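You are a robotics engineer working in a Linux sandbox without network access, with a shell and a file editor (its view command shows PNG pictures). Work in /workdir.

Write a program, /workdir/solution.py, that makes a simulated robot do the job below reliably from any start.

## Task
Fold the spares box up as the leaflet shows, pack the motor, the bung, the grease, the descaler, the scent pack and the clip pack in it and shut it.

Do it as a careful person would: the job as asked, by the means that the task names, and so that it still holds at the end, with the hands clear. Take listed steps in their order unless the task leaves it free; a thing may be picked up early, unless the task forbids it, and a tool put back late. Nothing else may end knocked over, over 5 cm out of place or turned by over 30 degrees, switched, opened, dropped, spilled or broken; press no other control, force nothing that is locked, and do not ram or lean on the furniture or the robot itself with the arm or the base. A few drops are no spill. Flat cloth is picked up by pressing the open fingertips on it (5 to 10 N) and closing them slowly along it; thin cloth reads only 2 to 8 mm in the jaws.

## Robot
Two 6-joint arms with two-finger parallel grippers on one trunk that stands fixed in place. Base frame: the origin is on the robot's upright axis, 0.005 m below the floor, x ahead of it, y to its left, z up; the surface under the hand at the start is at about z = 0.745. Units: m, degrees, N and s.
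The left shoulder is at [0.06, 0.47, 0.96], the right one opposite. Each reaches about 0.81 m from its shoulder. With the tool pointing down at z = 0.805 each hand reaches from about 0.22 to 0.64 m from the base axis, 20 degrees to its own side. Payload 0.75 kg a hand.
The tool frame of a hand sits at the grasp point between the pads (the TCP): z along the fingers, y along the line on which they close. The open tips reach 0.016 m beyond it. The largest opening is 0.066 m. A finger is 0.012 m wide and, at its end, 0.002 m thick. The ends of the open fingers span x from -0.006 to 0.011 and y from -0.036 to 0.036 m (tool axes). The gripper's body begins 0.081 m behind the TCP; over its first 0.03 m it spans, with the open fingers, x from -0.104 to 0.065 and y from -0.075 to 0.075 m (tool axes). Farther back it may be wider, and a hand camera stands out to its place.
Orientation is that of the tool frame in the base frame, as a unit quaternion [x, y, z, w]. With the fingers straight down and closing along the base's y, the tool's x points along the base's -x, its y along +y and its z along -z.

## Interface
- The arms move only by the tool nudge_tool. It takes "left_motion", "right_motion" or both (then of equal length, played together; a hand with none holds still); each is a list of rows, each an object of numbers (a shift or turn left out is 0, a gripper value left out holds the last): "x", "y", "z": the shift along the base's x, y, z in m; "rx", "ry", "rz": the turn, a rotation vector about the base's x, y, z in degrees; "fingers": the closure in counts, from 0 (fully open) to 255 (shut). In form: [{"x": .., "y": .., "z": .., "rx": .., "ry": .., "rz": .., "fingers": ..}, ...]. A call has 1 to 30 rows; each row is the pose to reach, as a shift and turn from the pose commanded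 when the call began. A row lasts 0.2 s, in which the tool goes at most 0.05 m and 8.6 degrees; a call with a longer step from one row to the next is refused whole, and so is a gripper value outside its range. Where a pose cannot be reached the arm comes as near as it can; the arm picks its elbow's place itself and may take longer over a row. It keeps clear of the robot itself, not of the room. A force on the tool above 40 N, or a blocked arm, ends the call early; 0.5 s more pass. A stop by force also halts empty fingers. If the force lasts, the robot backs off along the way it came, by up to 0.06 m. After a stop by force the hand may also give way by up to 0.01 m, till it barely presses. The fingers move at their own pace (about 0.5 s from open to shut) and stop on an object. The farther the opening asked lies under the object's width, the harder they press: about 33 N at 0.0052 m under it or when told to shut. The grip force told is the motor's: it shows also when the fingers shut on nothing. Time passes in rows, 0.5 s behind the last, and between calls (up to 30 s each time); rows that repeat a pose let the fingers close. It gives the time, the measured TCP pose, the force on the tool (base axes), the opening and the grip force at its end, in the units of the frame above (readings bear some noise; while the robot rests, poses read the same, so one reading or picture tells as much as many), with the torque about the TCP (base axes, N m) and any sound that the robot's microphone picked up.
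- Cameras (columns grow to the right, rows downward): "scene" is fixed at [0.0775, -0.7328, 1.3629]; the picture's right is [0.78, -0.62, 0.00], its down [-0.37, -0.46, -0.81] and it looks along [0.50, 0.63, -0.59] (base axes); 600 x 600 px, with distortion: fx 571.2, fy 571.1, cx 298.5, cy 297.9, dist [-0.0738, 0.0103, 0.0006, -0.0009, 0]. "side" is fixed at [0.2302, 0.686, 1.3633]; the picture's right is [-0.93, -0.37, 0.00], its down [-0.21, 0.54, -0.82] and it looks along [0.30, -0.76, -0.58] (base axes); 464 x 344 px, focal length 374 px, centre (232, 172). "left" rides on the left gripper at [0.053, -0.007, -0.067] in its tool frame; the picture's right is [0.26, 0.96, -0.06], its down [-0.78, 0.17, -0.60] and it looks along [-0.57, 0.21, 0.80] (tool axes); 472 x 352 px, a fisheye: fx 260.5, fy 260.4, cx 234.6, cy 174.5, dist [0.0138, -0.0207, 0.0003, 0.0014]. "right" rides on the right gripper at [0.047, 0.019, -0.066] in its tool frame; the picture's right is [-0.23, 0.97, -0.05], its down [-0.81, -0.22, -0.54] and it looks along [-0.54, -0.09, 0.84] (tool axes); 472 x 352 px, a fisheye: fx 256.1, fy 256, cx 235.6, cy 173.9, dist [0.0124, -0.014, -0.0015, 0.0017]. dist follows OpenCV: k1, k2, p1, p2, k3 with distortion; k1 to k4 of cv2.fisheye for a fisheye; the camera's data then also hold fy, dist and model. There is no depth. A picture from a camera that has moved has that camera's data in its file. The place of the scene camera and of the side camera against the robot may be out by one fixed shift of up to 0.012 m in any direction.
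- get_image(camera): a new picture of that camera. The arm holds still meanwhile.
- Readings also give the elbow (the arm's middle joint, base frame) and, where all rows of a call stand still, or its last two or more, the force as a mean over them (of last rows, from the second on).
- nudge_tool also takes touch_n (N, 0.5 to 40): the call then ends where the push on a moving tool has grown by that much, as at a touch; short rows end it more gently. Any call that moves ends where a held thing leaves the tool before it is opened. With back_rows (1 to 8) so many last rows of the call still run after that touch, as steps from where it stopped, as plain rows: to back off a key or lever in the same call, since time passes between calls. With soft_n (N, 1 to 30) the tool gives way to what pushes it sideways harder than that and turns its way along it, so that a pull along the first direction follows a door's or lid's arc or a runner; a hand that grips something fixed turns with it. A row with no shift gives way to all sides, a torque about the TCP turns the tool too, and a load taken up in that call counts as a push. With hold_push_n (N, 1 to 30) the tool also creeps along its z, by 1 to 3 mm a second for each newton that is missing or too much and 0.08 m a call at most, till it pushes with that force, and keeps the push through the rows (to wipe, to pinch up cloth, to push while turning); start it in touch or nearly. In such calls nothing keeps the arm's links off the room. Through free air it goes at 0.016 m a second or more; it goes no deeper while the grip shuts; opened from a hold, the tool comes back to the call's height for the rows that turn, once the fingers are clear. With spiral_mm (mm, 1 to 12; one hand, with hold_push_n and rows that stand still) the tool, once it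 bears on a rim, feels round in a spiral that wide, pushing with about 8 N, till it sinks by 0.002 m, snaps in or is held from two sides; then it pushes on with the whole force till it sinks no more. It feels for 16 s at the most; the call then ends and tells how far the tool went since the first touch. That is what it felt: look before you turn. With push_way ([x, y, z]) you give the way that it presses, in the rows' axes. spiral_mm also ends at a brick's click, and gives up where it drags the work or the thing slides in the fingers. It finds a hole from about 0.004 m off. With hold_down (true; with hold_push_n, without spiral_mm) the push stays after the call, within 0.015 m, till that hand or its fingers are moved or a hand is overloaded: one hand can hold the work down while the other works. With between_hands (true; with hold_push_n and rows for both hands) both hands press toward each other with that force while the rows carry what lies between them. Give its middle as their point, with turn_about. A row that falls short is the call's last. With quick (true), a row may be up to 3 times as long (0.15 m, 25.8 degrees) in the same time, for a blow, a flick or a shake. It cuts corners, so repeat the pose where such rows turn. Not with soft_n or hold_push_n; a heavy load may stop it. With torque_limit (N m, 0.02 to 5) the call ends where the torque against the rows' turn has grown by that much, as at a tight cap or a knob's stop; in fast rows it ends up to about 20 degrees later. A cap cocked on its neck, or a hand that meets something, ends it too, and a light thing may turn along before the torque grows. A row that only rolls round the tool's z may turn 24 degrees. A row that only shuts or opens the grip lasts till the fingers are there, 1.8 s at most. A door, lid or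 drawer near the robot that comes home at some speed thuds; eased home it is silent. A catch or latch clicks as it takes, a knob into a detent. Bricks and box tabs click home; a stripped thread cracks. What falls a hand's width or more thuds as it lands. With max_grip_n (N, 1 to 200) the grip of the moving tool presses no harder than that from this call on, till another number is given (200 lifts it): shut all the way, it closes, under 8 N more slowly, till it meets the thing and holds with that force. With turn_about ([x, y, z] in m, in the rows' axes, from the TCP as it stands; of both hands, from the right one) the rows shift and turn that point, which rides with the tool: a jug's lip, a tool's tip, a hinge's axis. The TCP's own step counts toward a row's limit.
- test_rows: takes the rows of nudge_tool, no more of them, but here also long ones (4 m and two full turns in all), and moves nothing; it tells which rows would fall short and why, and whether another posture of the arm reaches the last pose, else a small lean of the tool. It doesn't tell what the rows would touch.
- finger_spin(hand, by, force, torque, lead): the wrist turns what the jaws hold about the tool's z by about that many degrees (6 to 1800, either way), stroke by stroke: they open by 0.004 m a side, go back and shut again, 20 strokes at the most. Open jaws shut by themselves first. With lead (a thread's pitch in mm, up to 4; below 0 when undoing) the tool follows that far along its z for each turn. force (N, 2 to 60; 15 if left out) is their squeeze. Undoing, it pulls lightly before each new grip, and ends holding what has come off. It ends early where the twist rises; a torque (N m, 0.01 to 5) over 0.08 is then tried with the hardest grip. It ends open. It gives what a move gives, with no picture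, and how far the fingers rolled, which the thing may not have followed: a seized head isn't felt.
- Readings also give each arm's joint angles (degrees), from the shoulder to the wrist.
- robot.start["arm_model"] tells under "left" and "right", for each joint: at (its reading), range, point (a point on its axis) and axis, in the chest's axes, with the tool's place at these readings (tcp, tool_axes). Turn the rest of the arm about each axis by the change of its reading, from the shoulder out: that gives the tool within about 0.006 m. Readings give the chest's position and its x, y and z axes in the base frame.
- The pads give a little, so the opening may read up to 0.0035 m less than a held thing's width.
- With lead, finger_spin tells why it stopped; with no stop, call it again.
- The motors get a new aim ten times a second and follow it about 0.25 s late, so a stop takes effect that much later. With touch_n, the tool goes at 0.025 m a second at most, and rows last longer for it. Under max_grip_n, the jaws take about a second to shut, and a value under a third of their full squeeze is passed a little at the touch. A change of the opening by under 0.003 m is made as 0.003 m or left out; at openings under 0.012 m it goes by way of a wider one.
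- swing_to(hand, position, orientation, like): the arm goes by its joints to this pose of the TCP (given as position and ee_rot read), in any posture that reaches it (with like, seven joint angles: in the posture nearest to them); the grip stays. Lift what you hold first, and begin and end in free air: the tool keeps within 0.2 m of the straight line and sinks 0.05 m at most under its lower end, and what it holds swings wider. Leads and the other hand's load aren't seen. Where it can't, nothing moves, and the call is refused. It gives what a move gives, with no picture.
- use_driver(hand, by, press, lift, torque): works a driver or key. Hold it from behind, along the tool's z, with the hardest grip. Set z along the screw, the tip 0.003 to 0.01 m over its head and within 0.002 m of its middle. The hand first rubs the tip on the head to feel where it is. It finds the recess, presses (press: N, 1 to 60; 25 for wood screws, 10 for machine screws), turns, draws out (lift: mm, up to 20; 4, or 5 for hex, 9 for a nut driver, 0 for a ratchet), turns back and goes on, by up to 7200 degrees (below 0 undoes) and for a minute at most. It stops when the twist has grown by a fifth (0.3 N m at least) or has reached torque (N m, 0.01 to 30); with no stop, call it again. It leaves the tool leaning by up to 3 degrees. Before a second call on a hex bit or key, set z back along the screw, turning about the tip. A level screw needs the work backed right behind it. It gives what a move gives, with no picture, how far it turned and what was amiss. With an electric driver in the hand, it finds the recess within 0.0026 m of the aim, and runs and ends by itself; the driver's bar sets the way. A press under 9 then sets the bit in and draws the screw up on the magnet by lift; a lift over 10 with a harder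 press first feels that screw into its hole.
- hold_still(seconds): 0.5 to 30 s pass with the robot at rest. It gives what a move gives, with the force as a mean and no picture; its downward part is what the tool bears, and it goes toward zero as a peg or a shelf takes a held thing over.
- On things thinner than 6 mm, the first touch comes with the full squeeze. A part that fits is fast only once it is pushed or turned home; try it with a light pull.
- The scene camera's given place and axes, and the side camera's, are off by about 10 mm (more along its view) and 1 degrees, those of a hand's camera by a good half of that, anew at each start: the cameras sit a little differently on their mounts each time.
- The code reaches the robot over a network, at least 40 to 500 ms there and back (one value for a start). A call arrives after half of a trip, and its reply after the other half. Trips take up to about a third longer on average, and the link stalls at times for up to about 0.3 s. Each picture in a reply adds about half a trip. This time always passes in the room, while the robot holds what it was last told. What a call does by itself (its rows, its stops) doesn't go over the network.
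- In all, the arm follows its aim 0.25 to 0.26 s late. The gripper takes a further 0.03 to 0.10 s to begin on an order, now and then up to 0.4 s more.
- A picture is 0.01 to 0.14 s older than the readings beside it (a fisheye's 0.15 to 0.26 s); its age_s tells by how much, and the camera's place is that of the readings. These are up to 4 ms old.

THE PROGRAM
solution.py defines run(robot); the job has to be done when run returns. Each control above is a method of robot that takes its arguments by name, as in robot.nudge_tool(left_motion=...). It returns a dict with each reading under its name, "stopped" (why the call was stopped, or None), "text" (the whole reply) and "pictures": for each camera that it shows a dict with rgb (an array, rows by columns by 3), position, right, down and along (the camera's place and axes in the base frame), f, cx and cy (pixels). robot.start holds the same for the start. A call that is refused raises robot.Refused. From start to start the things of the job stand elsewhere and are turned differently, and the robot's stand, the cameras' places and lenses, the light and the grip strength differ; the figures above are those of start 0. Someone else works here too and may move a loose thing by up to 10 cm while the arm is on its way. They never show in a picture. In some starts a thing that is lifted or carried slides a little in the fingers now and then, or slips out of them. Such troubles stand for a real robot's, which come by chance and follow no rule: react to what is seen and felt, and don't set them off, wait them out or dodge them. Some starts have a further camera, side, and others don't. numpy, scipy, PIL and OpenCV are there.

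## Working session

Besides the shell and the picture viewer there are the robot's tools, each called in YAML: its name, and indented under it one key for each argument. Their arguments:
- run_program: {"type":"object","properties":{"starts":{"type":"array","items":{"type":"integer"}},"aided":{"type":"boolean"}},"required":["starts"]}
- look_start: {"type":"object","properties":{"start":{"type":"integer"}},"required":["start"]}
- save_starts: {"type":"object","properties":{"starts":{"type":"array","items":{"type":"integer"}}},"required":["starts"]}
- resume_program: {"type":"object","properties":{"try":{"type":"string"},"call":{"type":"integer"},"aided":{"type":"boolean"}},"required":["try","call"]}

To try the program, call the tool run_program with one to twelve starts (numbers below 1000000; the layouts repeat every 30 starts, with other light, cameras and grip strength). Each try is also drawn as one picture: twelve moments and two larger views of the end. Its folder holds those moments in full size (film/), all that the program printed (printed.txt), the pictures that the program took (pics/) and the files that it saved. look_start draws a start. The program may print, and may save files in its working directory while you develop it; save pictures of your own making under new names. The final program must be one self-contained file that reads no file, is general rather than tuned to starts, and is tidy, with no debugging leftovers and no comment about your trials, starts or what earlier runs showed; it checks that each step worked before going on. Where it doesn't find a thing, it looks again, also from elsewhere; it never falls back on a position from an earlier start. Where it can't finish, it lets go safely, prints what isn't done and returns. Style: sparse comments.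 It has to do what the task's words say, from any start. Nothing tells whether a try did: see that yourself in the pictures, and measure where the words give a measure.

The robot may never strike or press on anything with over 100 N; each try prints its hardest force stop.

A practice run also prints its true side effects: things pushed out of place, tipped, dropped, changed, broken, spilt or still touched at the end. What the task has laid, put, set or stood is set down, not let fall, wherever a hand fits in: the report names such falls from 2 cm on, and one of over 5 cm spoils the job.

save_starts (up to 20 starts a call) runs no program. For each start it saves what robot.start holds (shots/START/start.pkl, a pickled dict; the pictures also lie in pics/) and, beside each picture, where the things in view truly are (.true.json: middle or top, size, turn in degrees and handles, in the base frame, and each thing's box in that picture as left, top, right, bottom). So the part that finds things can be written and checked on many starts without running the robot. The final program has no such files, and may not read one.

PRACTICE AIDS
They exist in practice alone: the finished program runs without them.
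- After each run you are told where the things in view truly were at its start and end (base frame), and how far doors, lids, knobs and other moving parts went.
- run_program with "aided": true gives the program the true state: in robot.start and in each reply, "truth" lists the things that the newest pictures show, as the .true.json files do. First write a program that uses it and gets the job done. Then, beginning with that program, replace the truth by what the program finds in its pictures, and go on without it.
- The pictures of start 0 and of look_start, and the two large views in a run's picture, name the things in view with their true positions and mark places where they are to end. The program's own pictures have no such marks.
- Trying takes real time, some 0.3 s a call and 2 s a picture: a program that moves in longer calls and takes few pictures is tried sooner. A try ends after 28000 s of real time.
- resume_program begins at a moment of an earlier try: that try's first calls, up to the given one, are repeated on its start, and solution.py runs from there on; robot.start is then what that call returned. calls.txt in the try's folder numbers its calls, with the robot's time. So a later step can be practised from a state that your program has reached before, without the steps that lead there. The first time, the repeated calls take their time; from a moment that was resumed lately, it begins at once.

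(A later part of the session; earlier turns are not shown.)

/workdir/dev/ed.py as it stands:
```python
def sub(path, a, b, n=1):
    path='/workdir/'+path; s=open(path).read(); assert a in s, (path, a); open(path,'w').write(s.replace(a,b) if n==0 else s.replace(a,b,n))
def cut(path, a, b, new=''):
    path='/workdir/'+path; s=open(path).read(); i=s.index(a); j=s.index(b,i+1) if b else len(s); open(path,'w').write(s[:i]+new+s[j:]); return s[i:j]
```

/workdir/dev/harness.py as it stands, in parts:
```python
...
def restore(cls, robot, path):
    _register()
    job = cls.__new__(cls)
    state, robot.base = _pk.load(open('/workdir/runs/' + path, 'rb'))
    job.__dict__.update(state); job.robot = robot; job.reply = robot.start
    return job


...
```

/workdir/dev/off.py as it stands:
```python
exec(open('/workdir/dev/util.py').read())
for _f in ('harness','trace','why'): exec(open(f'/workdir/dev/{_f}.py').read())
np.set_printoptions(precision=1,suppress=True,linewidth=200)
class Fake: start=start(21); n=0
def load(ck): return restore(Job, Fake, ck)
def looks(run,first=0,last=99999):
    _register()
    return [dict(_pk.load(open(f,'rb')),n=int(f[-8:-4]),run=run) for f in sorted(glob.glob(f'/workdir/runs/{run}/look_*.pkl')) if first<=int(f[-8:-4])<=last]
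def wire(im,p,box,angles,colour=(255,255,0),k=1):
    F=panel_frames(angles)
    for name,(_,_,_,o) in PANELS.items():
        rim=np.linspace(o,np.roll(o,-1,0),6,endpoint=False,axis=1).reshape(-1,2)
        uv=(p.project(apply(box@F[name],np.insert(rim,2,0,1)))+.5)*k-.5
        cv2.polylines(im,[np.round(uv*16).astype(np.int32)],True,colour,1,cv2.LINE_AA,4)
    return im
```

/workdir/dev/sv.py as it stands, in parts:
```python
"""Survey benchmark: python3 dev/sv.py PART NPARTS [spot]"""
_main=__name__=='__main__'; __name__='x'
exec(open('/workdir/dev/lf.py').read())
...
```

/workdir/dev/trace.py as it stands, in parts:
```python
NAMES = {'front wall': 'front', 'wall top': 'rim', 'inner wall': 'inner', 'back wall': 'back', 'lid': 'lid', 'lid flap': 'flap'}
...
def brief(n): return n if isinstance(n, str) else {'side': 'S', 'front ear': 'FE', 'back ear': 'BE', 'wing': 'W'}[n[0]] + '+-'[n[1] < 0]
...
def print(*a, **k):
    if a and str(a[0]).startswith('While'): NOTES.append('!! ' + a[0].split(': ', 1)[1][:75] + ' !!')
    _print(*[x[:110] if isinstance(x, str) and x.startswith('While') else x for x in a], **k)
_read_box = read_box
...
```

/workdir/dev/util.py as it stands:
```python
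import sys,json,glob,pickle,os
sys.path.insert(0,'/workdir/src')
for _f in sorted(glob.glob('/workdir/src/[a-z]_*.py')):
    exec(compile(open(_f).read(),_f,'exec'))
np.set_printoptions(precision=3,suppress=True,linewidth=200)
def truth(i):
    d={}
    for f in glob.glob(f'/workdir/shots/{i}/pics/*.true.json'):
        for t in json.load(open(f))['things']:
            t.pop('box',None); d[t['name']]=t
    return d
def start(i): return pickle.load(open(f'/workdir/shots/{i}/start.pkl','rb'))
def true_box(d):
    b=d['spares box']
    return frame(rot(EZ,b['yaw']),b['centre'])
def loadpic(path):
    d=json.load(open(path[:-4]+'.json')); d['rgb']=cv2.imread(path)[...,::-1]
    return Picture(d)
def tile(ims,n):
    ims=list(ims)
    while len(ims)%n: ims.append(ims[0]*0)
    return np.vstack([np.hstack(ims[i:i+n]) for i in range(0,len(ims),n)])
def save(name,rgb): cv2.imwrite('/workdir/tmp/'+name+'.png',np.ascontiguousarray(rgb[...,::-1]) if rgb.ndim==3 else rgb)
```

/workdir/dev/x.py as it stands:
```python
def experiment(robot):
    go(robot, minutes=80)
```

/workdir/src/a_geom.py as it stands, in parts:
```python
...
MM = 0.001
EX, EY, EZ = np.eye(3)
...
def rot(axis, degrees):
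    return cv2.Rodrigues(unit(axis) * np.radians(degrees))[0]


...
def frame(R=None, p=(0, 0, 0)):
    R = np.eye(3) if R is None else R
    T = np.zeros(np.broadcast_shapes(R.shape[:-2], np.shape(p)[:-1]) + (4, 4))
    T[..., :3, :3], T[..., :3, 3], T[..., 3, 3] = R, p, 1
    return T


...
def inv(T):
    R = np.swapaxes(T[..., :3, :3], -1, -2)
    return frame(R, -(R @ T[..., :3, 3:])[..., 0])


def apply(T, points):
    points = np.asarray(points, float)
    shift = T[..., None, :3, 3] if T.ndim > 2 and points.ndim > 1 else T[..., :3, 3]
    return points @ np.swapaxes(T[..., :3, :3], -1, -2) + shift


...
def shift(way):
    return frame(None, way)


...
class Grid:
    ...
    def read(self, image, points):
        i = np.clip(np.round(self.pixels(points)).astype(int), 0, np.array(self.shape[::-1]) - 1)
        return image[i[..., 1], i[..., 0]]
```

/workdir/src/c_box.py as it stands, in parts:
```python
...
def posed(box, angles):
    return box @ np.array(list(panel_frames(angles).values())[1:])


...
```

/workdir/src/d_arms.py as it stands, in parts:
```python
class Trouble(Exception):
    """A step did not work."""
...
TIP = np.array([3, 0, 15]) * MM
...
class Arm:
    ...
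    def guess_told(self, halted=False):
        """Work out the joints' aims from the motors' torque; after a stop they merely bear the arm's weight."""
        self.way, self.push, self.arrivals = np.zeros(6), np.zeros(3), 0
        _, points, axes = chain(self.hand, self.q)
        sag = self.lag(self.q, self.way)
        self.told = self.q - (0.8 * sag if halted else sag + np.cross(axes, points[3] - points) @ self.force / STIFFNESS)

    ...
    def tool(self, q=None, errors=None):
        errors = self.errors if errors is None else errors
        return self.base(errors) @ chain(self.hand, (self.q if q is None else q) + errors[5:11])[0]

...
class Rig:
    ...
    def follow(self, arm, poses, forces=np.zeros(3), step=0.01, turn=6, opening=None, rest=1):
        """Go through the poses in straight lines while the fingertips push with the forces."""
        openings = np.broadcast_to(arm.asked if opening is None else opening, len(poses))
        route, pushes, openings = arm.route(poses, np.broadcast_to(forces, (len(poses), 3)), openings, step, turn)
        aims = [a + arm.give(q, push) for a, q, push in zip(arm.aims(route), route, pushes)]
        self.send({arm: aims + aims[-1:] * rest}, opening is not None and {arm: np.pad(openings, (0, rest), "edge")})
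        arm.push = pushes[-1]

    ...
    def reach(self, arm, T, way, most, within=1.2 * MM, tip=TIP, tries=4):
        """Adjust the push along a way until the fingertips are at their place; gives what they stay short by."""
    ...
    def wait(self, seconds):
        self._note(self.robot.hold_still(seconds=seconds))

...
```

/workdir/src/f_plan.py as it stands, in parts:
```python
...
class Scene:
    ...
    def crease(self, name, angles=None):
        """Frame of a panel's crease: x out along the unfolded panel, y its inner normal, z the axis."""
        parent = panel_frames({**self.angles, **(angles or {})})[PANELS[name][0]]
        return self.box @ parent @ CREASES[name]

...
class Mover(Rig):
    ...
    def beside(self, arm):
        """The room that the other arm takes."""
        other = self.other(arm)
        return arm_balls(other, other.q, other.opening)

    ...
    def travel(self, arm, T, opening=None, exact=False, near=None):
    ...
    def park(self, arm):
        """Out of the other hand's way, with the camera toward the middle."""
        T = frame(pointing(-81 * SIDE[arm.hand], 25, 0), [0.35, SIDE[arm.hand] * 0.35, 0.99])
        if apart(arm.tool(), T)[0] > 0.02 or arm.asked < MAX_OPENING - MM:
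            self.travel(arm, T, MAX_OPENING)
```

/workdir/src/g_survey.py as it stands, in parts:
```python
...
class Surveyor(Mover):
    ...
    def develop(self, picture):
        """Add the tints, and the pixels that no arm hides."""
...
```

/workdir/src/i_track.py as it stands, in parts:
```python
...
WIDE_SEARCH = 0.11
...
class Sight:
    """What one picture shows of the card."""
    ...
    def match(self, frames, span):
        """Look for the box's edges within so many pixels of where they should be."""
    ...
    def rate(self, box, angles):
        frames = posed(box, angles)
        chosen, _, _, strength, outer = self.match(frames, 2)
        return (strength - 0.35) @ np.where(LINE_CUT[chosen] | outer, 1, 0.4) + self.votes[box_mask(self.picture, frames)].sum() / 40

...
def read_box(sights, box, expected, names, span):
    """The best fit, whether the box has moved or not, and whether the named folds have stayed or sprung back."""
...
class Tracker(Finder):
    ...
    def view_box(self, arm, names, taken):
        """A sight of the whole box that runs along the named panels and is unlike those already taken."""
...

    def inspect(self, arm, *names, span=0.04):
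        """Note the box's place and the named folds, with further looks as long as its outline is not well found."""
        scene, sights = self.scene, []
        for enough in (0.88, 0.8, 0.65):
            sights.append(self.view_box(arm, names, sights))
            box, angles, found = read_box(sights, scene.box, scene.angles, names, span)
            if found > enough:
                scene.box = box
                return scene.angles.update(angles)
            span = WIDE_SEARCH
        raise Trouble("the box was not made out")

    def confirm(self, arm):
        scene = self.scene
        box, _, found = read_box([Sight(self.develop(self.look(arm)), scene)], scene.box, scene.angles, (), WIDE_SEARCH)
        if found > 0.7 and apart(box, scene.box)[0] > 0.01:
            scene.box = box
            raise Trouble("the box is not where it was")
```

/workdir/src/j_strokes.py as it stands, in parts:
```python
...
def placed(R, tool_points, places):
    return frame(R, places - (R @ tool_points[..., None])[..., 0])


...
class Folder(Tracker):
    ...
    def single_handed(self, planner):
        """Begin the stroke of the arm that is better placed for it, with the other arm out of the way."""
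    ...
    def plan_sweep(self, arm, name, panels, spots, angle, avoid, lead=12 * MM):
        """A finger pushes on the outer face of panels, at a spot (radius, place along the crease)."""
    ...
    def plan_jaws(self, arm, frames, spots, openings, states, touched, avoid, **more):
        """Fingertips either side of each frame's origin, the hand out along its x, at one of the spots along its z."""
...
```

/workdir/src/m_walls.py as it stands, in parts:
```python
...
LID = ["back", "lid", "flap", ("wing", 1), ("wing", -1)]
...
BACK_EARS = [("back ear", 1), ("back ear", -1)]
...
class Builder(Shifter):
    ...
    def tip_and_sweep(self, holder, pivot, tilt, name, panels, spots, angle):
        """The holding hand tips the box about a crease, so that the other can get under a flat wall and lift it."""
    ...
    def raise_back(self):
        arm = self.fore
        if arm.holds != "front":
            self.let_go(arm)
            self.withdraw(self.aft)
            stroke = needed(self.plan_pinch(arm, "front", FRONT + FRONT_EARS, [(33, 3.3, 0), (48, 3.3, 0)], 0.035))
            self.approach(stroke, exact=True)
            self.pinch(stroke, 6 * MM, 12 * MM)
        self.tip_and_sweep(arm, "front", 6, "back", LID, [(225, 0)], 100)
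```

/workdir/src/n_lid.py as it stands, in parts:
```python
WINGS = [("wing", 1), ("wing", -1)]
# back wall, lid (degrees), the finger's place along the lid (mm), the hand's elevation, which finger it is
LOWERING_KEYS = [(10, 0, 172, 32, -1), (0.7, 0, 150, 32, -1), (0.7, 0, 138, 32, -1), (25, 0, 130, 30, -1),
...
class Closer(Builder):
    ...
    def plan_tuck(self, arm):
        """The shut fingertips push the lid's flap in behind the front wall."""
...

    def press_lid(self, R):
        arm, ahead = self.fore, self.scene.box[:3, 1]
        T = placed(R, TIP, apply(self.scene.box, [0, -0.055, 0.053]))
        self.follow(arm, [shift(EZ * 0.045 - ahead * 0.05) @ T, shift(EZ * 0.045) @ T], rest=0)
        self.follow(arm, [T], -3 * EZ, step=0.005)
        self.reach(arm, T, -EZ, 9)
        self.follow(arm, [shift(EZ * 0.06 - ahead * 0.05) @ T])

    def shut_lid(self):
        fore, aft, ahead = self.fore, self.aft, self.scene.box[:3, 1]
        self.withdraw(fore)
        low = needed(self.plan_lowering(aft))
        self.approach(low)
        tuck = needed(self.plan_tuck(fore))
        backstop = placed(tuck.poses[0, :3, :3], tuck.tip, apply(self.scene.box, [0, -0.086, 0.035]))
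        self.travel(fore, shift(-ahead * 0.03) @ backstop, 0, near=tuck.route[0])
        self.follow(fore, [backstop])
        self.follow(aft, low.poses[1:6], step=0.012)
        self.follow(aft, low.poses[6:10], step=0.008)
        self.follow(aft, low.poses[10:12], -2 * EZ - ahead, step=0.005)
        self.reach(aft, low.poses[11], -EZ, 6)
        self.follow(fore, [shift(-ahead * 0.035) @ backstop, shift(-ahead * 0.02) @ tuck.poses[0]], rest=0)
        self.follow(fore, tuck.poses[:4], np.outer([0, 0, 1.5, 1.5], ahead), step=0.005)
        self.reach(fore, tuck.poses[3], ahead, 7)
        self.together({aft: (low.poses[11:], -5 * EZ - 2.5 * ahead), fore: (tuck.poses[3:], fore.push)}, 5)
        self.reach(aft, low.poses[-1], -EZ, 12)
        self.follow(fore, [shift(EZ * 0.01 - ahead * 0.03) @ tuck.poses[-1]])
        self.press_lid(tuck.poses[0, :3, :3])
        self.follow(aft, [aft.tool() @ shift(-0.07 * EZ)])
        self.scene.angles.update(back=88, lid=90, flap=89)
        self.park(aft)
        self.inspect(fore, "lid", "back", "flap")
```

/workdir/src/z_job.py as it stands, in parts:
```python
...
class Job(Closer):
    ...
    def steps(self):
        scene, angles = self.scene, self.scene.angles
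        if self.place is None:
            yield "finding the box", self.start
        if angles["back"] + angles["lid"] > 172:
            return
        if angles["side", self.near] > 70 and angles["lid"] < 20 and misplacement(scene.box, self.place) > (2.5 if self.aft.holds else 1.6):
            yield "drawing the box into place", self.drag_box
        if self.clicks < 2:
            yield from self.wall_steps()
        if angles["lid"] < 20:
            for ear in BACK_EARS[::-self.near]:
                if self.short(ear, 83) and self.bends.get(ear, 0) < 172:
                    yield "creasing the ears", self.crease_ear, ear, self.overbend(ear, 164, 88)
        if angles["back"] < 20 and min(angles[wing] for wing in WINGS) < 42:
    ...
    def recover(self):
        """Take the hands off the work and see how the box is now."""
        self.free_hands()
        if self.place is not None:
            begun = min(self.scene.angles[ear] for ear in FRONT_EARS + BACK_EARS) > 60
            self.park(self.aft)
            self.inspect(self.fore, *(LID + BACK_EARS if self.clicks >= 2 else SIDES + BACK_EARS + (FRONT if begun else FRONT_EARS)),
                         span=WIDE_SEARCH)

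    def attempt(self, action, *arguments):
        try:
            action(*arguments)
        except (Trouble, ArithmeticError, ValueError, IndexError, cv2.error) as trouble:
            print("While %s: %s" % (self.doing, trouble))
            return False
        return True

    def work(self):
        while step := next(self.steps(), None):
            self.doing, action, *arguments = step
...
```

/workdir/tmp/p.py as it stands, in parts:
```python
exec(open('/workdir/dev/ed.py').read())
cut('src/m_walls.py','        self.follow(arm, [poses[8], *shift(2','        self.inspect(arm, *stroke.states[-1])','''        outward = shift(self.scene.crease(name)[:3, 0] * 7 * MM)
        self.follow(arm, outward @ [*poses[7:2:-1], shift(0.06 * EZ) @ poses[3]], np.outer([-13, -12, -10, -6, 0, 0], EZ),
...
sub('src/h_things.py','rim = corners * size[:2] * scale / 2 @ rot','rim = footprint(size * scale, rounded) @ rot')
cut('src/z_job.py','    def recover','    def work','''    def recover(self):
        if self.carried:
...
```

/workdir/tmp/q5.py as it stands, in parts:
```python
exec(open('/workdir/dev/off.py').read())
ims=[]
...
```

View /workdir/runs/071_start66/film.png

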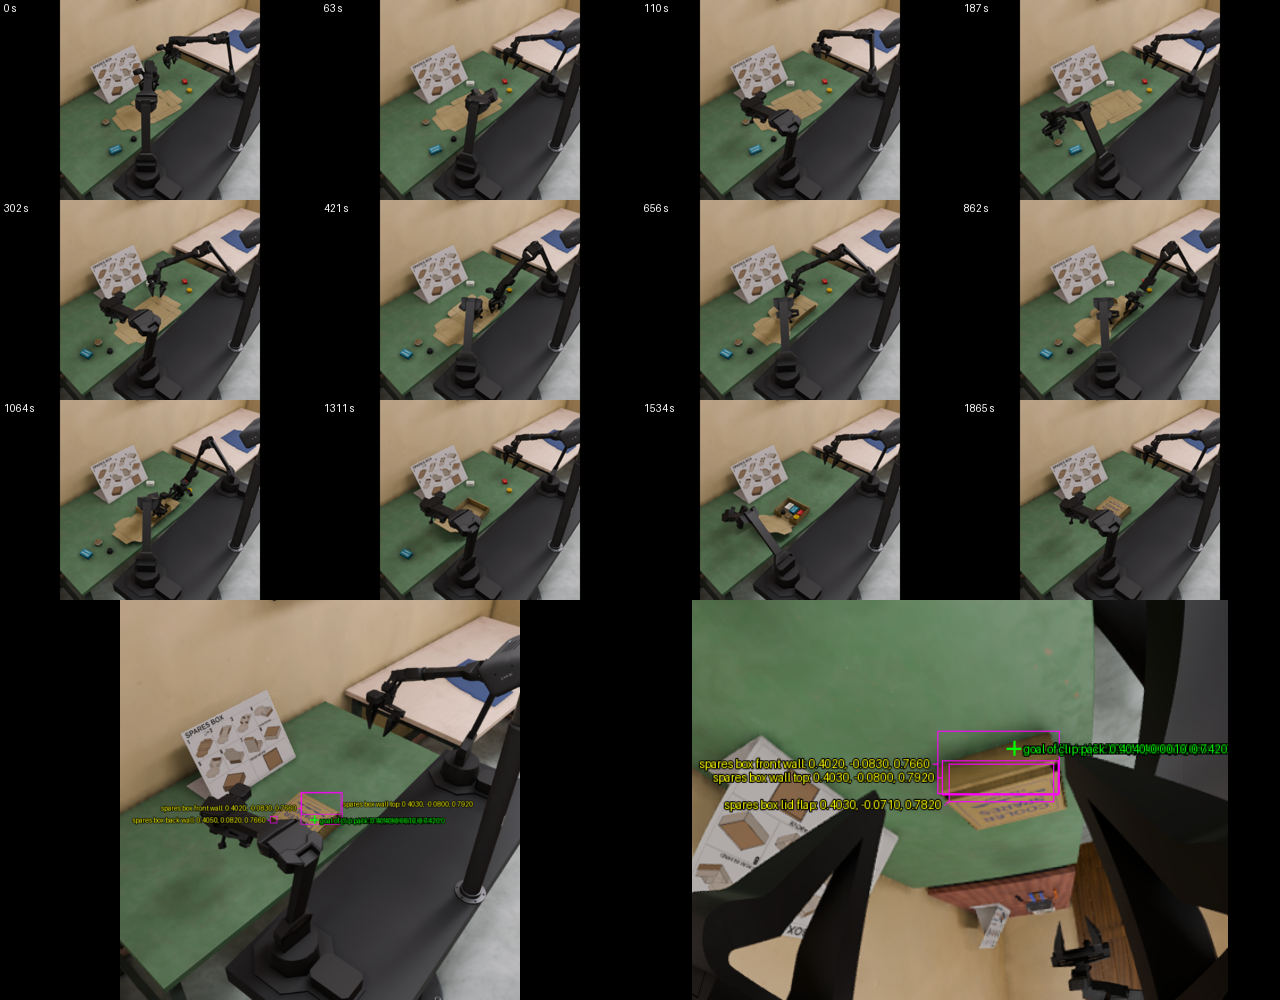

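```bash
cd /workdir && cat > dev/fit.py <<'E'
"""python3 dev/fit.py RUN:n,n ... : the fit of single looks -> tmp/a.png"""
exec(open('/workdir/dev/off.py').read())
def job_at(run,n):
    cks=sorted(int(f.split('_')[-1][:-4]) for f in glob.glob(f'/workdir/runs/{run}/ck_*.pkl') if f.split('_')[-1][:-4].isdigit())
    return load(f'{run}/ck_{max([c for c in cks if c<=n]+[cks[1]])}.pkl')
if __name__=='__main__':
  ims=[]
  for a in sys.argv[1:]:
    run,ns=a.split(':')
    for n in map(int,ns.split(',')):
        j=job_at(run,n); l=looks(run,n,n)[0]; p=l['picture']; im=p.rgb.copy(); s=Sight(j.develop(p),l['scene'])
        box,ang,f=_read_box([s],l['scene'].box,l['scene'].angles,l['names'],0.11 if 'recover' in l['stack'] else 0.04)
        ch,uv,_,st,outer=s.match(posed(box,ang),2); wire(im,p,box,ang)
        for (u,v),x in zip(uv[outer],st[outer]): cv2.circle(im,(int(u),int(v)),2,(0,255,0) if x>.5 else (255,0,0),-1)
        cv2.putText(im,'%d %.2f'%(l['n'],f),(4,14),0,.5,(255,255,0),1); ims.append(im)
        if os.environ.get('VOTES'): ims.append(np.dstack([np.uint8(127+127*s.votes)]*3))
        print(n,l['stack'][-5:-3],{brief(k):(round(l['scene'].angles[k]),round(ang[k])) for k in l['names']},'rate %.0f vs expected %.0f'%(s.rate(box,ang),s.rate(l['scene'].box,l['scene'].angles)))
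  save('a',tile(ims,3 if len(ims)!=4 else 2))
E
VOTES=1 OMP_NUM_THREADS=1 python3 dev/fit.py 071_start59:487,592,606
```

```text
487 ['recover', '_traced_inspect'] {'back': (33, 28), 'lid': (0, 5), 'flap': (0, 0), 'W+': (0, 64), 'W-': (0, 30), 'BE+': (92, 94), 'BE-': (92, 91)} rate 1668 vs expected 1553
592 ['recover', '_traced_inspect'] {'back': (28, 25), 'lid': (5, 6), 'flap': (0, 1), 'W+': (64, 56), 'W-': (30, 61), 'BE+': (94, 93), 'BE-': (91, 92)} rate 1897 vs expected 1380
606 ['turn_panel', '_traced_inspect'] {'flap': (68, 69), 'back': (19, 14), 'lid': (6, 9)} rate 1470 vs expected 1349
```

View /workdir/tmp/a.png

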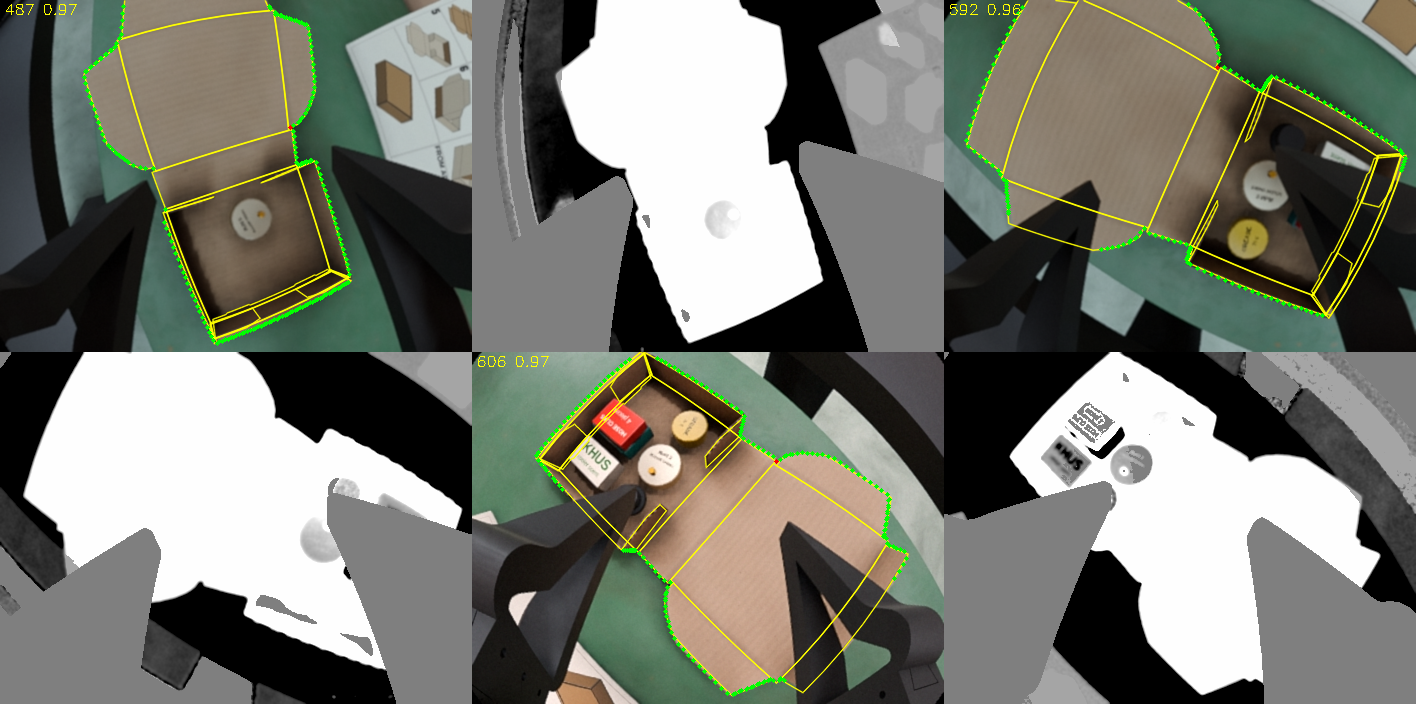

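```bash
cd /workdir && cat dev/tips.py; export OMP_NUM_THREADS=1; python3 dev/tips.py 071_start57 321 326 335 | cut -c1-260; python3 dev/tips.py 071_start66 649 658 670 | cut -c1-200;  grep shut_lid runs/071_start54/trace.txt
```

```text
exec(open('/workdir/dev/off.py').read())
# tips.py RUN ck first last   (call numbers as printed)
run,ck,a,b=sys.argv[1],*map(int,sys.argv[2:5])
job=load(f'{run}/ck_{ck}.pkl'); log=_pk.load(open(f'runs/{run}/log.pkl','rb'))
base=min(int(f.split('_')[-1][:-4]) for f in glob.glob(f'runs/{run}/ck_*.pkl'))
for i in range(a,b+1):
    n,kw,r=log[i-base]
    if n!='nudge_tool': continue
    for h in SIDE:
        if h+'_motion' in kw or r.get('stopped'):
            arm=job.arms[h]; arm.read(r); T=inv(job.scene.box)@arm.tool()
            tips=[apply(T,[.003,s*arm.opening/2,.016])/MM for s in (-1,1)]
            print(i,'t%.0f'%r['time_s'],h[0],len(kw.get(h+'_motion',[])),*tips,'z',(T[:3,2]*100).round().astype(int),'o%.1f g%.1f'%(arm.opening/MM,r[h+'_gripper_force']),(arm.force@job.scene.box[:3,:3]).round().astype(int),(r.get('stopped') or '')[:60])
326 t897 l 30 [-98.   26.8  99.6] [-67.   51.8 101.3] z [ 32 -34 -88] o39.9 g0.0 [-4  5  2] 
327 t903 l 25 [-75.1  25.5  73.1] [-114.6   25.4   67.3] z [ 14 -34 -93] o39.9 g0.0 [-4  6  1] 
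329 t905 l 6 [-76.6  26.9  28. ] [-116.1   26.9   22.1] z [ 14 -34 -93] o39.9 g0.1 [-1 -2  3] 
330 t906 l 2 [-95.8  27.6  24.2] [-97.7  27.6  23.9] z [ 13 -34 -93] o1.9 g33.3 [-1  0  3] 
331 t907 l 4 [-92.3  26.7  24.6] [-94.2  26.7  24.6] z [  3 -34 -94] o1.9 g32.9 [-5  4  6] 
332 t909 l 6 [-88.3  27.1  46.5] [-90.2  27.1  46.7] z [ -9 -34 -94] o1.9 g32.8 [-6  6  2] 
333 t915 r 28 [ -36.2 -164.    58.9] [ -41.5 -196.     2.2] z [ 14  86 -50] o65.3 g0.1 [ 2 -3  7] 
334 t917 l 0 [-88.1  27.3  46.5] [-90.   27.3  46.7] z [ -9 -34 -94] o1.9 g32.8 [ 3 -2  0] stopped in row 4 (right hand): the force on the tool passed 
334 t917 r 5 [ -32.6 -160.5   58.8] [ -38.8 -192.3    2.3] z [ 15  85 -50] o65.1 g0.1 [0 0 0] stopped in row 4 (right hand): the force on the tool passed 
335 t918 r 2 [ -32.8 -160.5   58.7] [ -38.9 -192.4    2.3] z [ 15  85 -50] o65.1 g0.1 [ 0  0 -2] 
658 t1821 l 11 [-0.6 37.5 72.5] [-0.6 86.3 28.4] z [-16 -66 -73] o65.8 g0.0 [-6  8  4] 
659 t1823 l 3 [-1.6 36.7 72.9] [-1.6 85.7 28.9] z [-16 -66 -73] o65.8 g0.1 [-5  6  3] 
660 t1824 l 3 [-1.6 35.  73.9] [-1.9 83.7 29.7] z [-16 -66 -73] o65.8 g0.0 [0 3 1] 
661 t1827 r 12 [   6.9 -112.2  114.2] [   6.9 -112.2  114.2] z [ 35  74 -58] o0.0 g24.7 [ 0 -1 -6] 
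662 t1831 r 14 [  5.  -63.5  91.3] [  5.  -63.5  91.3] z [ 35  74 -58] o0.0 g24.4 [-3 -7  3] 
663 t1833 l 10 [-2.1 29.8 61.1] [-2.4 85.  25. ] z [-16 -54 -83] o66.0 g0.1 [-5  9  7] 
663 t1833 r 10 [  1.9 -68.8  57.6] [  1.9 -68.8  57.6] z [ 34  74 -58] o0.0 g24.2 [2 0 2] 
664 t1835 l 3 [-2.5 29.  61.1] [-2.8 84.2 25.2] z [-17 -54 -83] o65.8 g0.1 [-5  8  6] 
665 t1837 r 5 [  4.  -98.1  70.4] [  4.  -98.1  70.4] z [ 34  74 -58] o0.0 g24.7 [ 4  5 -4] 
666 t1839 r 8 [ -0.4 -53.2  98.7] [ -0.4 -53.2  98.7] z [ 35  74 -57] o0.0 g24.8 [-4 -5  4] 
667 t1842 r 11 [  0.2 -55.3  51.8] [  0.2 -55.3  51.8] z [ 35  74 -58] o0.0 g24.8 [-5 -5  7] 
668 t1844 r 9 [   0.1 -103.7  112.7] [   0.1 -103.7  112.7] z [ 34  74 -58] o0.0 g23.6 [ 4  4 -4] 
669 t1847 l 8 [  3.7  62.5 116.9] [  4.4 117.8  80.9] z [-17 -54 -83] o66.0 g0.1 [ 8 -6 -3] 
670 t1851 l 19 [-86.7 337.9 232.7] [-21.7 348.8 233.2] z [  8 -42 -90] o66.0 g0.1 [ 6 -1  1] 
#636 shut_lid  L-0.4 f0.83 [393 4 3] back=88 lid=100 flap=89 S-=92
```

```bash
cd /workdir && cp -r src src_old5 && cat > tmp/e1.py <<'E'
exec(open('/workdir/dev/ed.py').read())
cut('src/i_track.py','    def inspect(self','    def confirm','''    def inspect(self, arm, *names, doubtful=False):
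        """Note the box's place and the named folds; a poor fit or an unexpected fold calls for further looks."""
        scene, sights = self.scene, []
        for enough in (0.88, 0.8, 0.65):
            sights.append(self.view_box(arm, names, sights))
            box, angles, found = read_box(sights, scene.box, scene.angles, names, WIDE_SEARCH if doubtful else 0.04)
            doubtful |= found <= enough or any(abs(angles[name] - scene.angles[name]) > 18 for name in names)
            if found > enough and len(sights) > doubtful:
                scene.box = box
                return scene.angles.update(angles)
        raise Trouble("the box was not made out")

''')
sub('src/z_job.py','span=WIDE_SEARCH)','doubtful=True)')
sub('src/m_walls.py','''        self.tip_and_sweep(arm, "front", 6, "back", LID, [(225, 0)], 100)''','''        panels, radius = (LID, 225) if self.scene.angles["flap"] < 20 else (LID[:2], 190)
        self.tip_and_sweep(arm, "front", 6, "back", panels, [(radius, 0)], 100)''')
E
python3 tmp/e1.py; cat > dev/x2.py <<'E'
def experiment(robot):
    job = restore(Job, robot, '071_start66/ck_649.pkl'); job.cameras = ['scene']
    job.scene.angles.update(back=88, lid=90, flap=89)
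    for a in job.arms.values(): a.read(robot.start); a.guess_told(); a.asked = a.opening
    def show(tag):
        robot.get_image(camera='scene'); t = robot.truth
        print(tag, job.reply['time_s'], *['%s=%.1f' % (brief(n), t[k]['now']) for k, n in NAMES.items() if k in t and (n in LID or n in BACK_EARS)])
    show('start')
    job.inspect(job.fore, 'lid', 'back', 'flap'); print({brief(n): round(job.scene.angles[n], 1) for n in LID})
    arm = job.fore; R = job.plan_tuck(arm).poses[0, :3, :3]
    T = placed(R, TIP, apply(job.scene.box, [0, -0.055, 0.053]))
    job.travel(arm, shift(EZ * 0.045) @ T, 0)
    for hold in (0, 4, 20):
        job.follow(arm, [T], -3 * EZ, step=0.005); job.reach(arm, T, -EZ, 9)
        if hold: job.wait(hold)
        show('down %d' % hold)
        job.follow(arm, [shift(EZ * 0.03) @ T], step=0.002 if hold == 20 else 0.01); show('up'); job.wait(20); show('later')
E
cat dev/harness.py | head -70; dev/build.sh dev/trace.py dev/x2.py; tail -6 runs/071_start66/calls.txt
```

```text
import pickle as _pk, time as _time, traceback as _tb


class Logged:
    def __init__(self, robot):
        self._r = robot; self.start = robot.start; self.Refused = robot.Refused
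        self.log = [('start', {}, self._strip(robot.start))]; self.truth = {}; self.n = 0
        self._note(robot.start)

    def _strip(self, r):
        r = dict(r); r['pictures'] = {c: {k: v for k, v in p.items() if k != 'rgb'} for c, p in r.get('pictures', {}).items()}
        return r

    def _note(self, r):
        if r.get('pictures'):
            self.fresh = {t['name'].replace('spares box ', ''): t for t in r.get('truth') or []}
            self.truth.update(self.fresh)

    def __getattr__(self, name):
        f = getattr(self._r, name)
        def g(**kw):
            self.n += 1
            try:
                r = f(**kw)
            except self.Refused as e:
                self.log.append((name, kw, {'refused': str(e)})); print('REFUSED', self.n, name, e); raise
            self.log.append((name, kw, self._strip(r))); self._note(r)
            return r
        return g


def run(robot):
    r = Logged(robot); t = _time.time()
    np.set_printoptions(precision=1, suppress=True, linewidth=200)
    try:
        experiment(r)
    except Exception:
        print(''.join(l for l in _tb.format_exc().splitlines(True)[7:] if '^^' not in l and '~~' not in l))
    finally:
        _pk.dump(r.log, open('log.pkl', 'wb'))
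        print('real time', round(_time.time() - t))


import sys as _sys, types as _types


def _register():
    m = _sys.modules.setdefault('devstate', _types.ModuleType('devstate'))
    for k, v in list(globals().items()):
        if isinstance(v, type) and v.__module__ in (__name__, 'devstate'):
            v.__module__ = 'devstate'; setattr(m, k, v)


def checkpoint(job, name, quiet=False):
    _register()
    robot = job.robot
    _pk.dump(({k: v for k, v in job.__dict__.items() if k not in ('robot', 'reply')}, robot.base + robot.n), open(f'ck_{name}.pkl', 'wb'))
    if not quiet: print('CHECKPOINT', name, 'call', robot.base + robot.n)


def restore(cls, robot, path):
    _register()
    job = cls.__new__(cls)
    state, robot.base = _pk.load(open('/workdir/runs/' + path, 'rb'))
    job.__dict__.update(state); job.robot = robot; job.reply = robot.start
    return job


Logged.base = 0

668 1844.4 s nudge_tool
669 1846.7 s nudge_tool
670 1851.3 s nudge_tool
671 1855.6 s nudge_tool
672 1855.8 s get_image
673 1865.0 s nudge_tool
```

resume_program:
  try: "071_start66"
  call: 672
  aided: true

```text
start 66: the program ran to its end; ended at 1974 s after 27 calls; force stops 0; side effects: none; picture: runs/072_start66/film.png
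truly, at the start (base frame, m): spares box middle [0.436, -0.074, 0.741], turned -16.0 degrees; motor middle [0.591, 0.278, 0.754], turned -99.0 degrees; spares box inside top [0.437, -0.073, 0.742], turned -16.0 degrees; bung middle [0.345, 0.268, 0.75], turned -150.0 degrees; grease middle [0.329, -0.358, 0.751], turned 41.0 degrees; descaler middle [0.372, 0.404, 0.751], turned -113.0 degrees; scent pack middle [0.627, -0.24, 0.752], turned 36.0 degrees; clip pack middle [0.424, -0.437, 0.748], turned -45.0 degrees; spares box inner wall middle [0.392, -0.233, 0.741], turned to -0.0 degrees (shut 90.0, open 0.0); spares box wall top middle [0.4, -0.205, 0.741], turned to -0.0 degrees (shut 90.0, open 0.0); spares box front wall middle [0.407, -0.178, 0.741], turned to -0.0 degrees (shut 90.0, open 0.0); spares box right front ear middle [0.52, -0.209, 0.741], turned to -0.0 degrees (shut 90.0, open 0.0); spares box left back ear middle [0.352, 0.06, 0.741], turned to 0.0 degrees (shut 90.0, open 0.0); spares box left lid wing middle [0.391, 0.159, 0.741], turned to 0.0 degrees (shut 90.0, open 0.0); spares box back wall middle [0.465, 0.029, 0.741], turned to -0.0 degrees (shut 90.0, open 0.0); spares box left side middle [0.323, -0.043, 0.741], turned to 0.0 degrees (shut 90.0, open 0.0)
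truly, at the end (base frame, m): spares box middle [0.404, -0.001, 0.741], turned -1.0 degrees; motor middle [0.406, 0.04, 0.757], turned -39.0 degrees; spares box inside top [0.404, 0.001, 0.742], turned -1.0 degrees; bung middle [0.458, 0.032, 0.753], turned 39.0 degrees; grease middle [0.345, 0.027, 0.754], turned 146.0 degrees; descaler middle [0.404, -0.026, 0.754], turned 89.0 degrees; scent pack middle [0.452, -0.031, 0.755], turned 90.0 degrees; clip pack middle [0.352, -0.03, 0.751], turned -91.0 degrees; spares box wall top middle [0.403, -0.079, 0.792], turned to 81.3 degrees (shut 90.0, open 0.0); spares box inner wall middle [0.403, -0.076, 0.768], turned to 97.8 degrees (shut 90.0, open 0.0); spares box lid flap middle [0.403, -0.071, 0.765], turned to 85.5 degrees (shut 90.0, open 0.0); spares box front wall middle [0.403, -0.083, 0.766], turned to 89.5 degrees (shut 90.0, open 0.0); spares box left front ear middle [0.341, -0.078, 0.767], turned to 89.6 degrees (shut 90.0, open 0.0); spares box lid middle [0.404, 0.006, 0.789], turned to 94.3 degrees (shut 90.0, open 0.0); spares box right front ear middle [0.465, -0.08, 0.767], turned to 89.6 degrees (shut 90.0, open 0.0); spares box left lid wing middle [0.317, 0.005, 0.769], turned to 89.9 degrees (shut 90.0, open 0.0)
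truly, parts that move: spares box inner wall turns from 90 (shut) to 0 (open) degrees: -0 at the start, -0 to 107.4 on the way, 97.8 at the end; spares box wall top turns from 90 (shut) to 0 (open) degrees: -0 at the start, -0 to 97.5 on the way, 81.3 at the end; spares box front wall turns from 90 (shut) to 0 (open) degrees: -0 at the start, -2.3 to 90.6 on the way, 89.5 at the end; spares box right front ear turns from 90 (shut) to 0 (open) degrees: -0 at the start, -18.7 to 153.7 on the way, 89.6 at the end; spares box left back ear turns from 90 (shut) to 0 (open) degrees: 0 at the start, -24.2 to 164.1 on the way, 91.4 at the end; spares box left lid wing turns from 90 (shut) to 0 (open) degrees: 0 at the start, 0 to 161.4 on the way, 89.9 at the end; spares box back wall turns from 90 (shut) to 0 (open) degrees: -0 at the start, -0 to 90.6 on the way, 87.2 at the end; spares box left side turns from 90 (shut) to 0 (open) degrees: 0 at the start, 0 to 145 on the way, 88.7 at the end
start 1855.8 lid=88.4 flap=90.2 W+=92.3
{'back': np.float64(88.4), 'lid': np.float64(87.2), 'flap': np.float64(94.0), 'W+': np.float64(92.7), 'W-': np.float64(90.2)}
down 0 1871.6 lid=94.2 flap=85.6 W-=89.9 W+=92.3
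up 1873.7 lid=94.2 flap=85.6 W-=89.9 W+=92.3
later 1894.8 lid=94.2 flap=85.6 W-=89.9 W+=92.3
down 4 1902.0 lid=94.3 flap=85.5 W-=89.9 W+=92.3
up 1904.1 lid=94.3 flap=85.5 W-=89.9 W+=92.3
later 1925.1 lid=94.3 flap=85.5 W-=89.9 W+=92.3
down 20 1948.4 lid=94.2 flap=85.6 W-=89.9 W+=92.3
up 1952.9 lid=94.3 flap=85.5 W-=89.9 W+=92.3
later 1973.9 lid=94.3 flap=85.5 W-=89.9 W+=92.3
real time 153
```

```bash
cd /workdir && cat > tmp/e1.py <<'E'
exec(open('/workdir/dev/ed.py').read())
cut('src/n_lid.py','    def press_lid(self, R):','    def shut_lid','''    def plan_lid_press(self, arm):
        frames = frame(self.scene.crease("back")[:3, :3] @ rot(EZ, 100), apply(self.scene.box, [LID_SPOT + 0.045 * EZ, LID_SPOT]))
        return self.plan_jaws(arm, frames, [0], [0, 0], None, LID, None)

    def press_lid(self):
        stroke = self.single_handed(self.plan_lid_press)
        self.follow(stroke.arm, stroke.poses[1:], -EZ, step=0.005)
        self.reach(stroke.arm, stroke.poses[1], -EZ, 9)
        self.follow(stroke.arm, stroke.poses[:1])
        self.inspect(stroke.arm, *LID)

''')
sub('src/n_lid.py','''        self.follow(fore, [shift(EZ * 0.01 - ahead * 0.03) @ tuck.poses[-1]])
        self.press_lid(tuck.poses[0, :3, :3])
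        self.follow(aft, [aft.tool() @ shift(-0.07 * EZ)])
        self.scene.angles.update(back=88, lid=90, flap=89)
        self.park(aft)
        self.inspect(fore, "lid", "back", "flap")''','''        home = placed(tuck.poses[0, :3, :3], TIP, apply(self.scene.box, LID_SPOT))
        self.follow(fore, [shift(EZ * 0.01 - ahead * 0.03) @ tuck.poses[-1]])
        self.follow(fore, [shift(EZ * 0.045 - ahead * 0.05) @ home, shift(EZ * 0.045) @ home], rest=0)
        self.follow(fore, [home], -3 * EZ, step=0.005)
        self.reach(fore, home, -EZ, 9)
        self.follow(aft, [aft.tool() @ shift(-0.07 * EZ)])
        self.follow(fore, [shift(EZ * 0.015) @ home, shift(EZ * 0.06 - ahead * 0.05) @ home])
        self.scene.angles.update(back=88, lid=90, flap=89)
        self.park(aft)
        self.inspect(fore, *LID)''')
sub('src/n_lid.py','# back wall, lid (degrees)','LID_SPOT = np.array([0, -55, 53.5]) * MM\n# back wall, lid (degrees)')
sub('src/z_job.py','''        if angles["back"] + angles["lid"] > 172:
            return
''','''        if angles["back"] + angles["lid"] > 168:
            if angles["back"] + angles["lid"] < max(172, 178 - 2 * self.tries["press_lid",]):
                yield "pressing the lid home", self.press_lid
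            return
''')
sub('src/z_job.py','''                return False
        return True

    def stand_back''','''                return False
        self.doing = "tucking the wings and the flap in"
        return min(self.scene.angles[name] for name in LID) > 60

    def stand_back''')
E
python3 tmp/e1.py; dev/build.sh dev/trace.py dev/x.py; export OMP_NUM_THREADS=1; grep -A2 lock_front runs/068_start38/trace.txt; n=$(grep -m1 raise_back runs/068_start38/trace.txt | cut -d' ' -f1 | tr -d '#'); python3 dev/tips.py 068_start38 $n $((n+7)) $((n+27)) | cut -c1-160
```

```text
#394 lock_front 26 R-0.3 [400 1 0] rim=90 inner=90 BE+=89
#408 raise_back  R-0.0 L-0.4 [402 -2 -0]
#426 raise_back  L-0.4 [403 -3 -0] back=33
415 t1239 r 2 [  2.6 -60.5  62.4] [  2.5 -95.3  62.3] z [   0    0 -100] o34.8 g0.0 [-6 -8  2] 
417 t1242 r 6 [  3.2 -61.7  17.9] [  3.  -96.5  17.8] z [   0    0 -100] o34.8 g0.1 [-1 -2  3] 
418 t1243 r 2 [  3.9 -74.3  17.7] [  3.9 -82.6  17.6] z [   0    1 -100] o8.3 g33.1 [0 1 2] 
419 t1245 r 4 [  4.2 -75.7  18.4] [  4.2 -84.   17.5] z [  1  11 -99] o8.3 g33.6 [ 7  8 -4] 
420 t1250 l 21 [  1.6 282.5  51.1] [  0.9 326.7   2.9] z [-28 -71 -64] o65.4 g0.0 [-6  1  5] 
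421 t1252 l 5 [ -0.1 261.2  59.7] [ -0.2 305.6  11.5] z [-29 -70 -65] o65.5 g0.0 [ 6 -2 -4] 
422 t1254 r 5 [  5.6 -76.8  17.6] [  5.5 -85.1  17.5] z [   0    1 -100] o8.3 g33.0 [-4 -6  6] 
423 t1260 l 28 [ -1.9  -0.3 271.8] [ -2.3  43.8 223.4] z [-29 -71 -64] o65.5 g0.0 [-8  7 -2] 
424 t1264 l 15 [  7.1 215.9 214.5] [  6.3 260.1 166.2] z [-28 -71 -64] o65.5 g0.0 [ 0  0 -3] 
425 t1270 l 26 [-49.2 143.3 188.4] [ 16.3 142.9 188.5] z [   0    0 -100] o65.5 g0.0 [ 1 -1  3] 
427 t1274 r 5 [  5.5 -77.5  18.6] [  5.5 -85.7  17.7] z [  1  11 -99] o8.3 g33.0 [ 5  6 -4] 
428 t1280 l 30 [  4.2 279.3  51.3] [  3.8 323.6   3. ] z [-29 -71 -65] o65.5 g0.0 [1 1 2] 
429 t1282 l 2 [  4.  279.2  50.3] [  3.7 323.4   2.1] z [-29 -71 -65] o65.5 g0.0 [1 1 3] 
430 t1283 l 5 [  5.7 259.9  60.2] [  5.1 303.9  11.7] z [-28 -71 -64] o65.5 g0.0 [ 6  0 -4] 
431 t1285 r 4 [  6.8 -77.6  17.4] [  6.7 -85.9  17.4] z [   1    0 -100] o8.3 g32.9 [-7 -8  6] 
432 t1291 l 28 [  0.7  -1.8 270.6] [  0.3  42.1 222. ] z [-29 -71 -64] o65.5 g0.2 [-9  8 -2] 
433 t1295 l 15 [  8.6 214.4 214.2] [  7.9 258.6 165.8] z [-29 -71 -64] o65.5 g0.8 [ 0  0 -4] 
434 t1301 l 26 [-47.2 140.6 188. ] [ 18.3 140.4 188.2] z [   0    0 -100] o65.5 g0.0 [ 1 -1  3] 
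```

```bash
cd /workdir && cat > tmp/q6.py <<'E'
exec(open('/workdir/dev/off.py').read())
j=load('068_start38/ck_426.pkl'); j.scene.angles['back']=7.2
s=j.plan_sweep(j.aft,'back',LID,[(225,0)],100,j.beside(j.aft))
print(apply(inv(j.scene.box)@s.poses[:4],s.tip)/MM)
for run in sorted(glob.glob('runs/07[01]_*'))+['runs/068_start38']:
    t=[l for l in open(run+'/trace.txt') if 'raise_back' in l]
    if not t: continue
    n=int(t[0].split()[0][1:]); j=load(f'{run[5:]}/ck_{n}.pkl'); log=_pk.load(open(f'{run}/log.pkl','rb')); out=[]
    for i in range(n,n+18):
        nm,kw,r=log[i]
        if j.aft.hand+'_motion' in kw:
            j.aft.read(r); T=inv(j.scene.box)@j.aft.tool(); p=min([apply(T,[.003,s*j.aft.opening/2,.016])/MM for s in (-1,1)],key=lambda p:p[2])
            if p[2]<40 and p[1]>250: out.append(p)
    print(run[5:],*out)
E
OMP_NUM_THREADS=1 python3 tmp/q6.py
```

```text
[[ -0.  326.3   2.1]
 [  0.  308.3   2.1]
 [  0.  306.8  12.3]
 [  0.  287.5  91.1]]
070_start44 [ -1.2 327.    4.9] [  0.8 306.3  18.3]
070_start48 [-43.6 347.4  36.8] [ -0.3 325.4   4.6] [ -0.  306.4  16.4]
070_start49 [-51.2 341.4  19.1] [  2.5 325.1   7.9] [  1.1 306.6  19.6]
070_start50 [-25.5 348.6  14.3] [ -1.  325.3   3.9] [  0.2 307.4  16.6]
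070_start51 [ -0.5 326.8   2.3] [ -0.2 304.3  12.5]
071_start52 [ -1.6 325.4   6.4] [ -1.5 325.4   6.4] [  0.7 307.3  17.5]
071_start54 [ -2.1 326.7   3.1] [ -1.7 326.7   2.8] [  0.6 307.5  15.1]
071_start56 [-13.4 332.6  17.4] [  1.3 326.9   5.8] [  2.1 307.3  16.9]
071_start57 [ -1.2 325.5   5.3] [  0.4 306.2  17.4]
071_start58 [  0.8 326.7   5.4] [  1.1 326.7   5. ] [  0.1 305.7  17.1]
071_start59 [-49.4 344.5  16.2] [  0.1 326.6   2.7] [  0.9 306.1  16.1]
071_start66 [  2.3 327.9   1.4] [  1.  308.4  11.8]
071_start75 [  1.3 325.9   5.5] [  0.6 307.1  16.3]
068_start38 [  0.9 326.7   2.9] [ -0.2 305.6  11.5]
```

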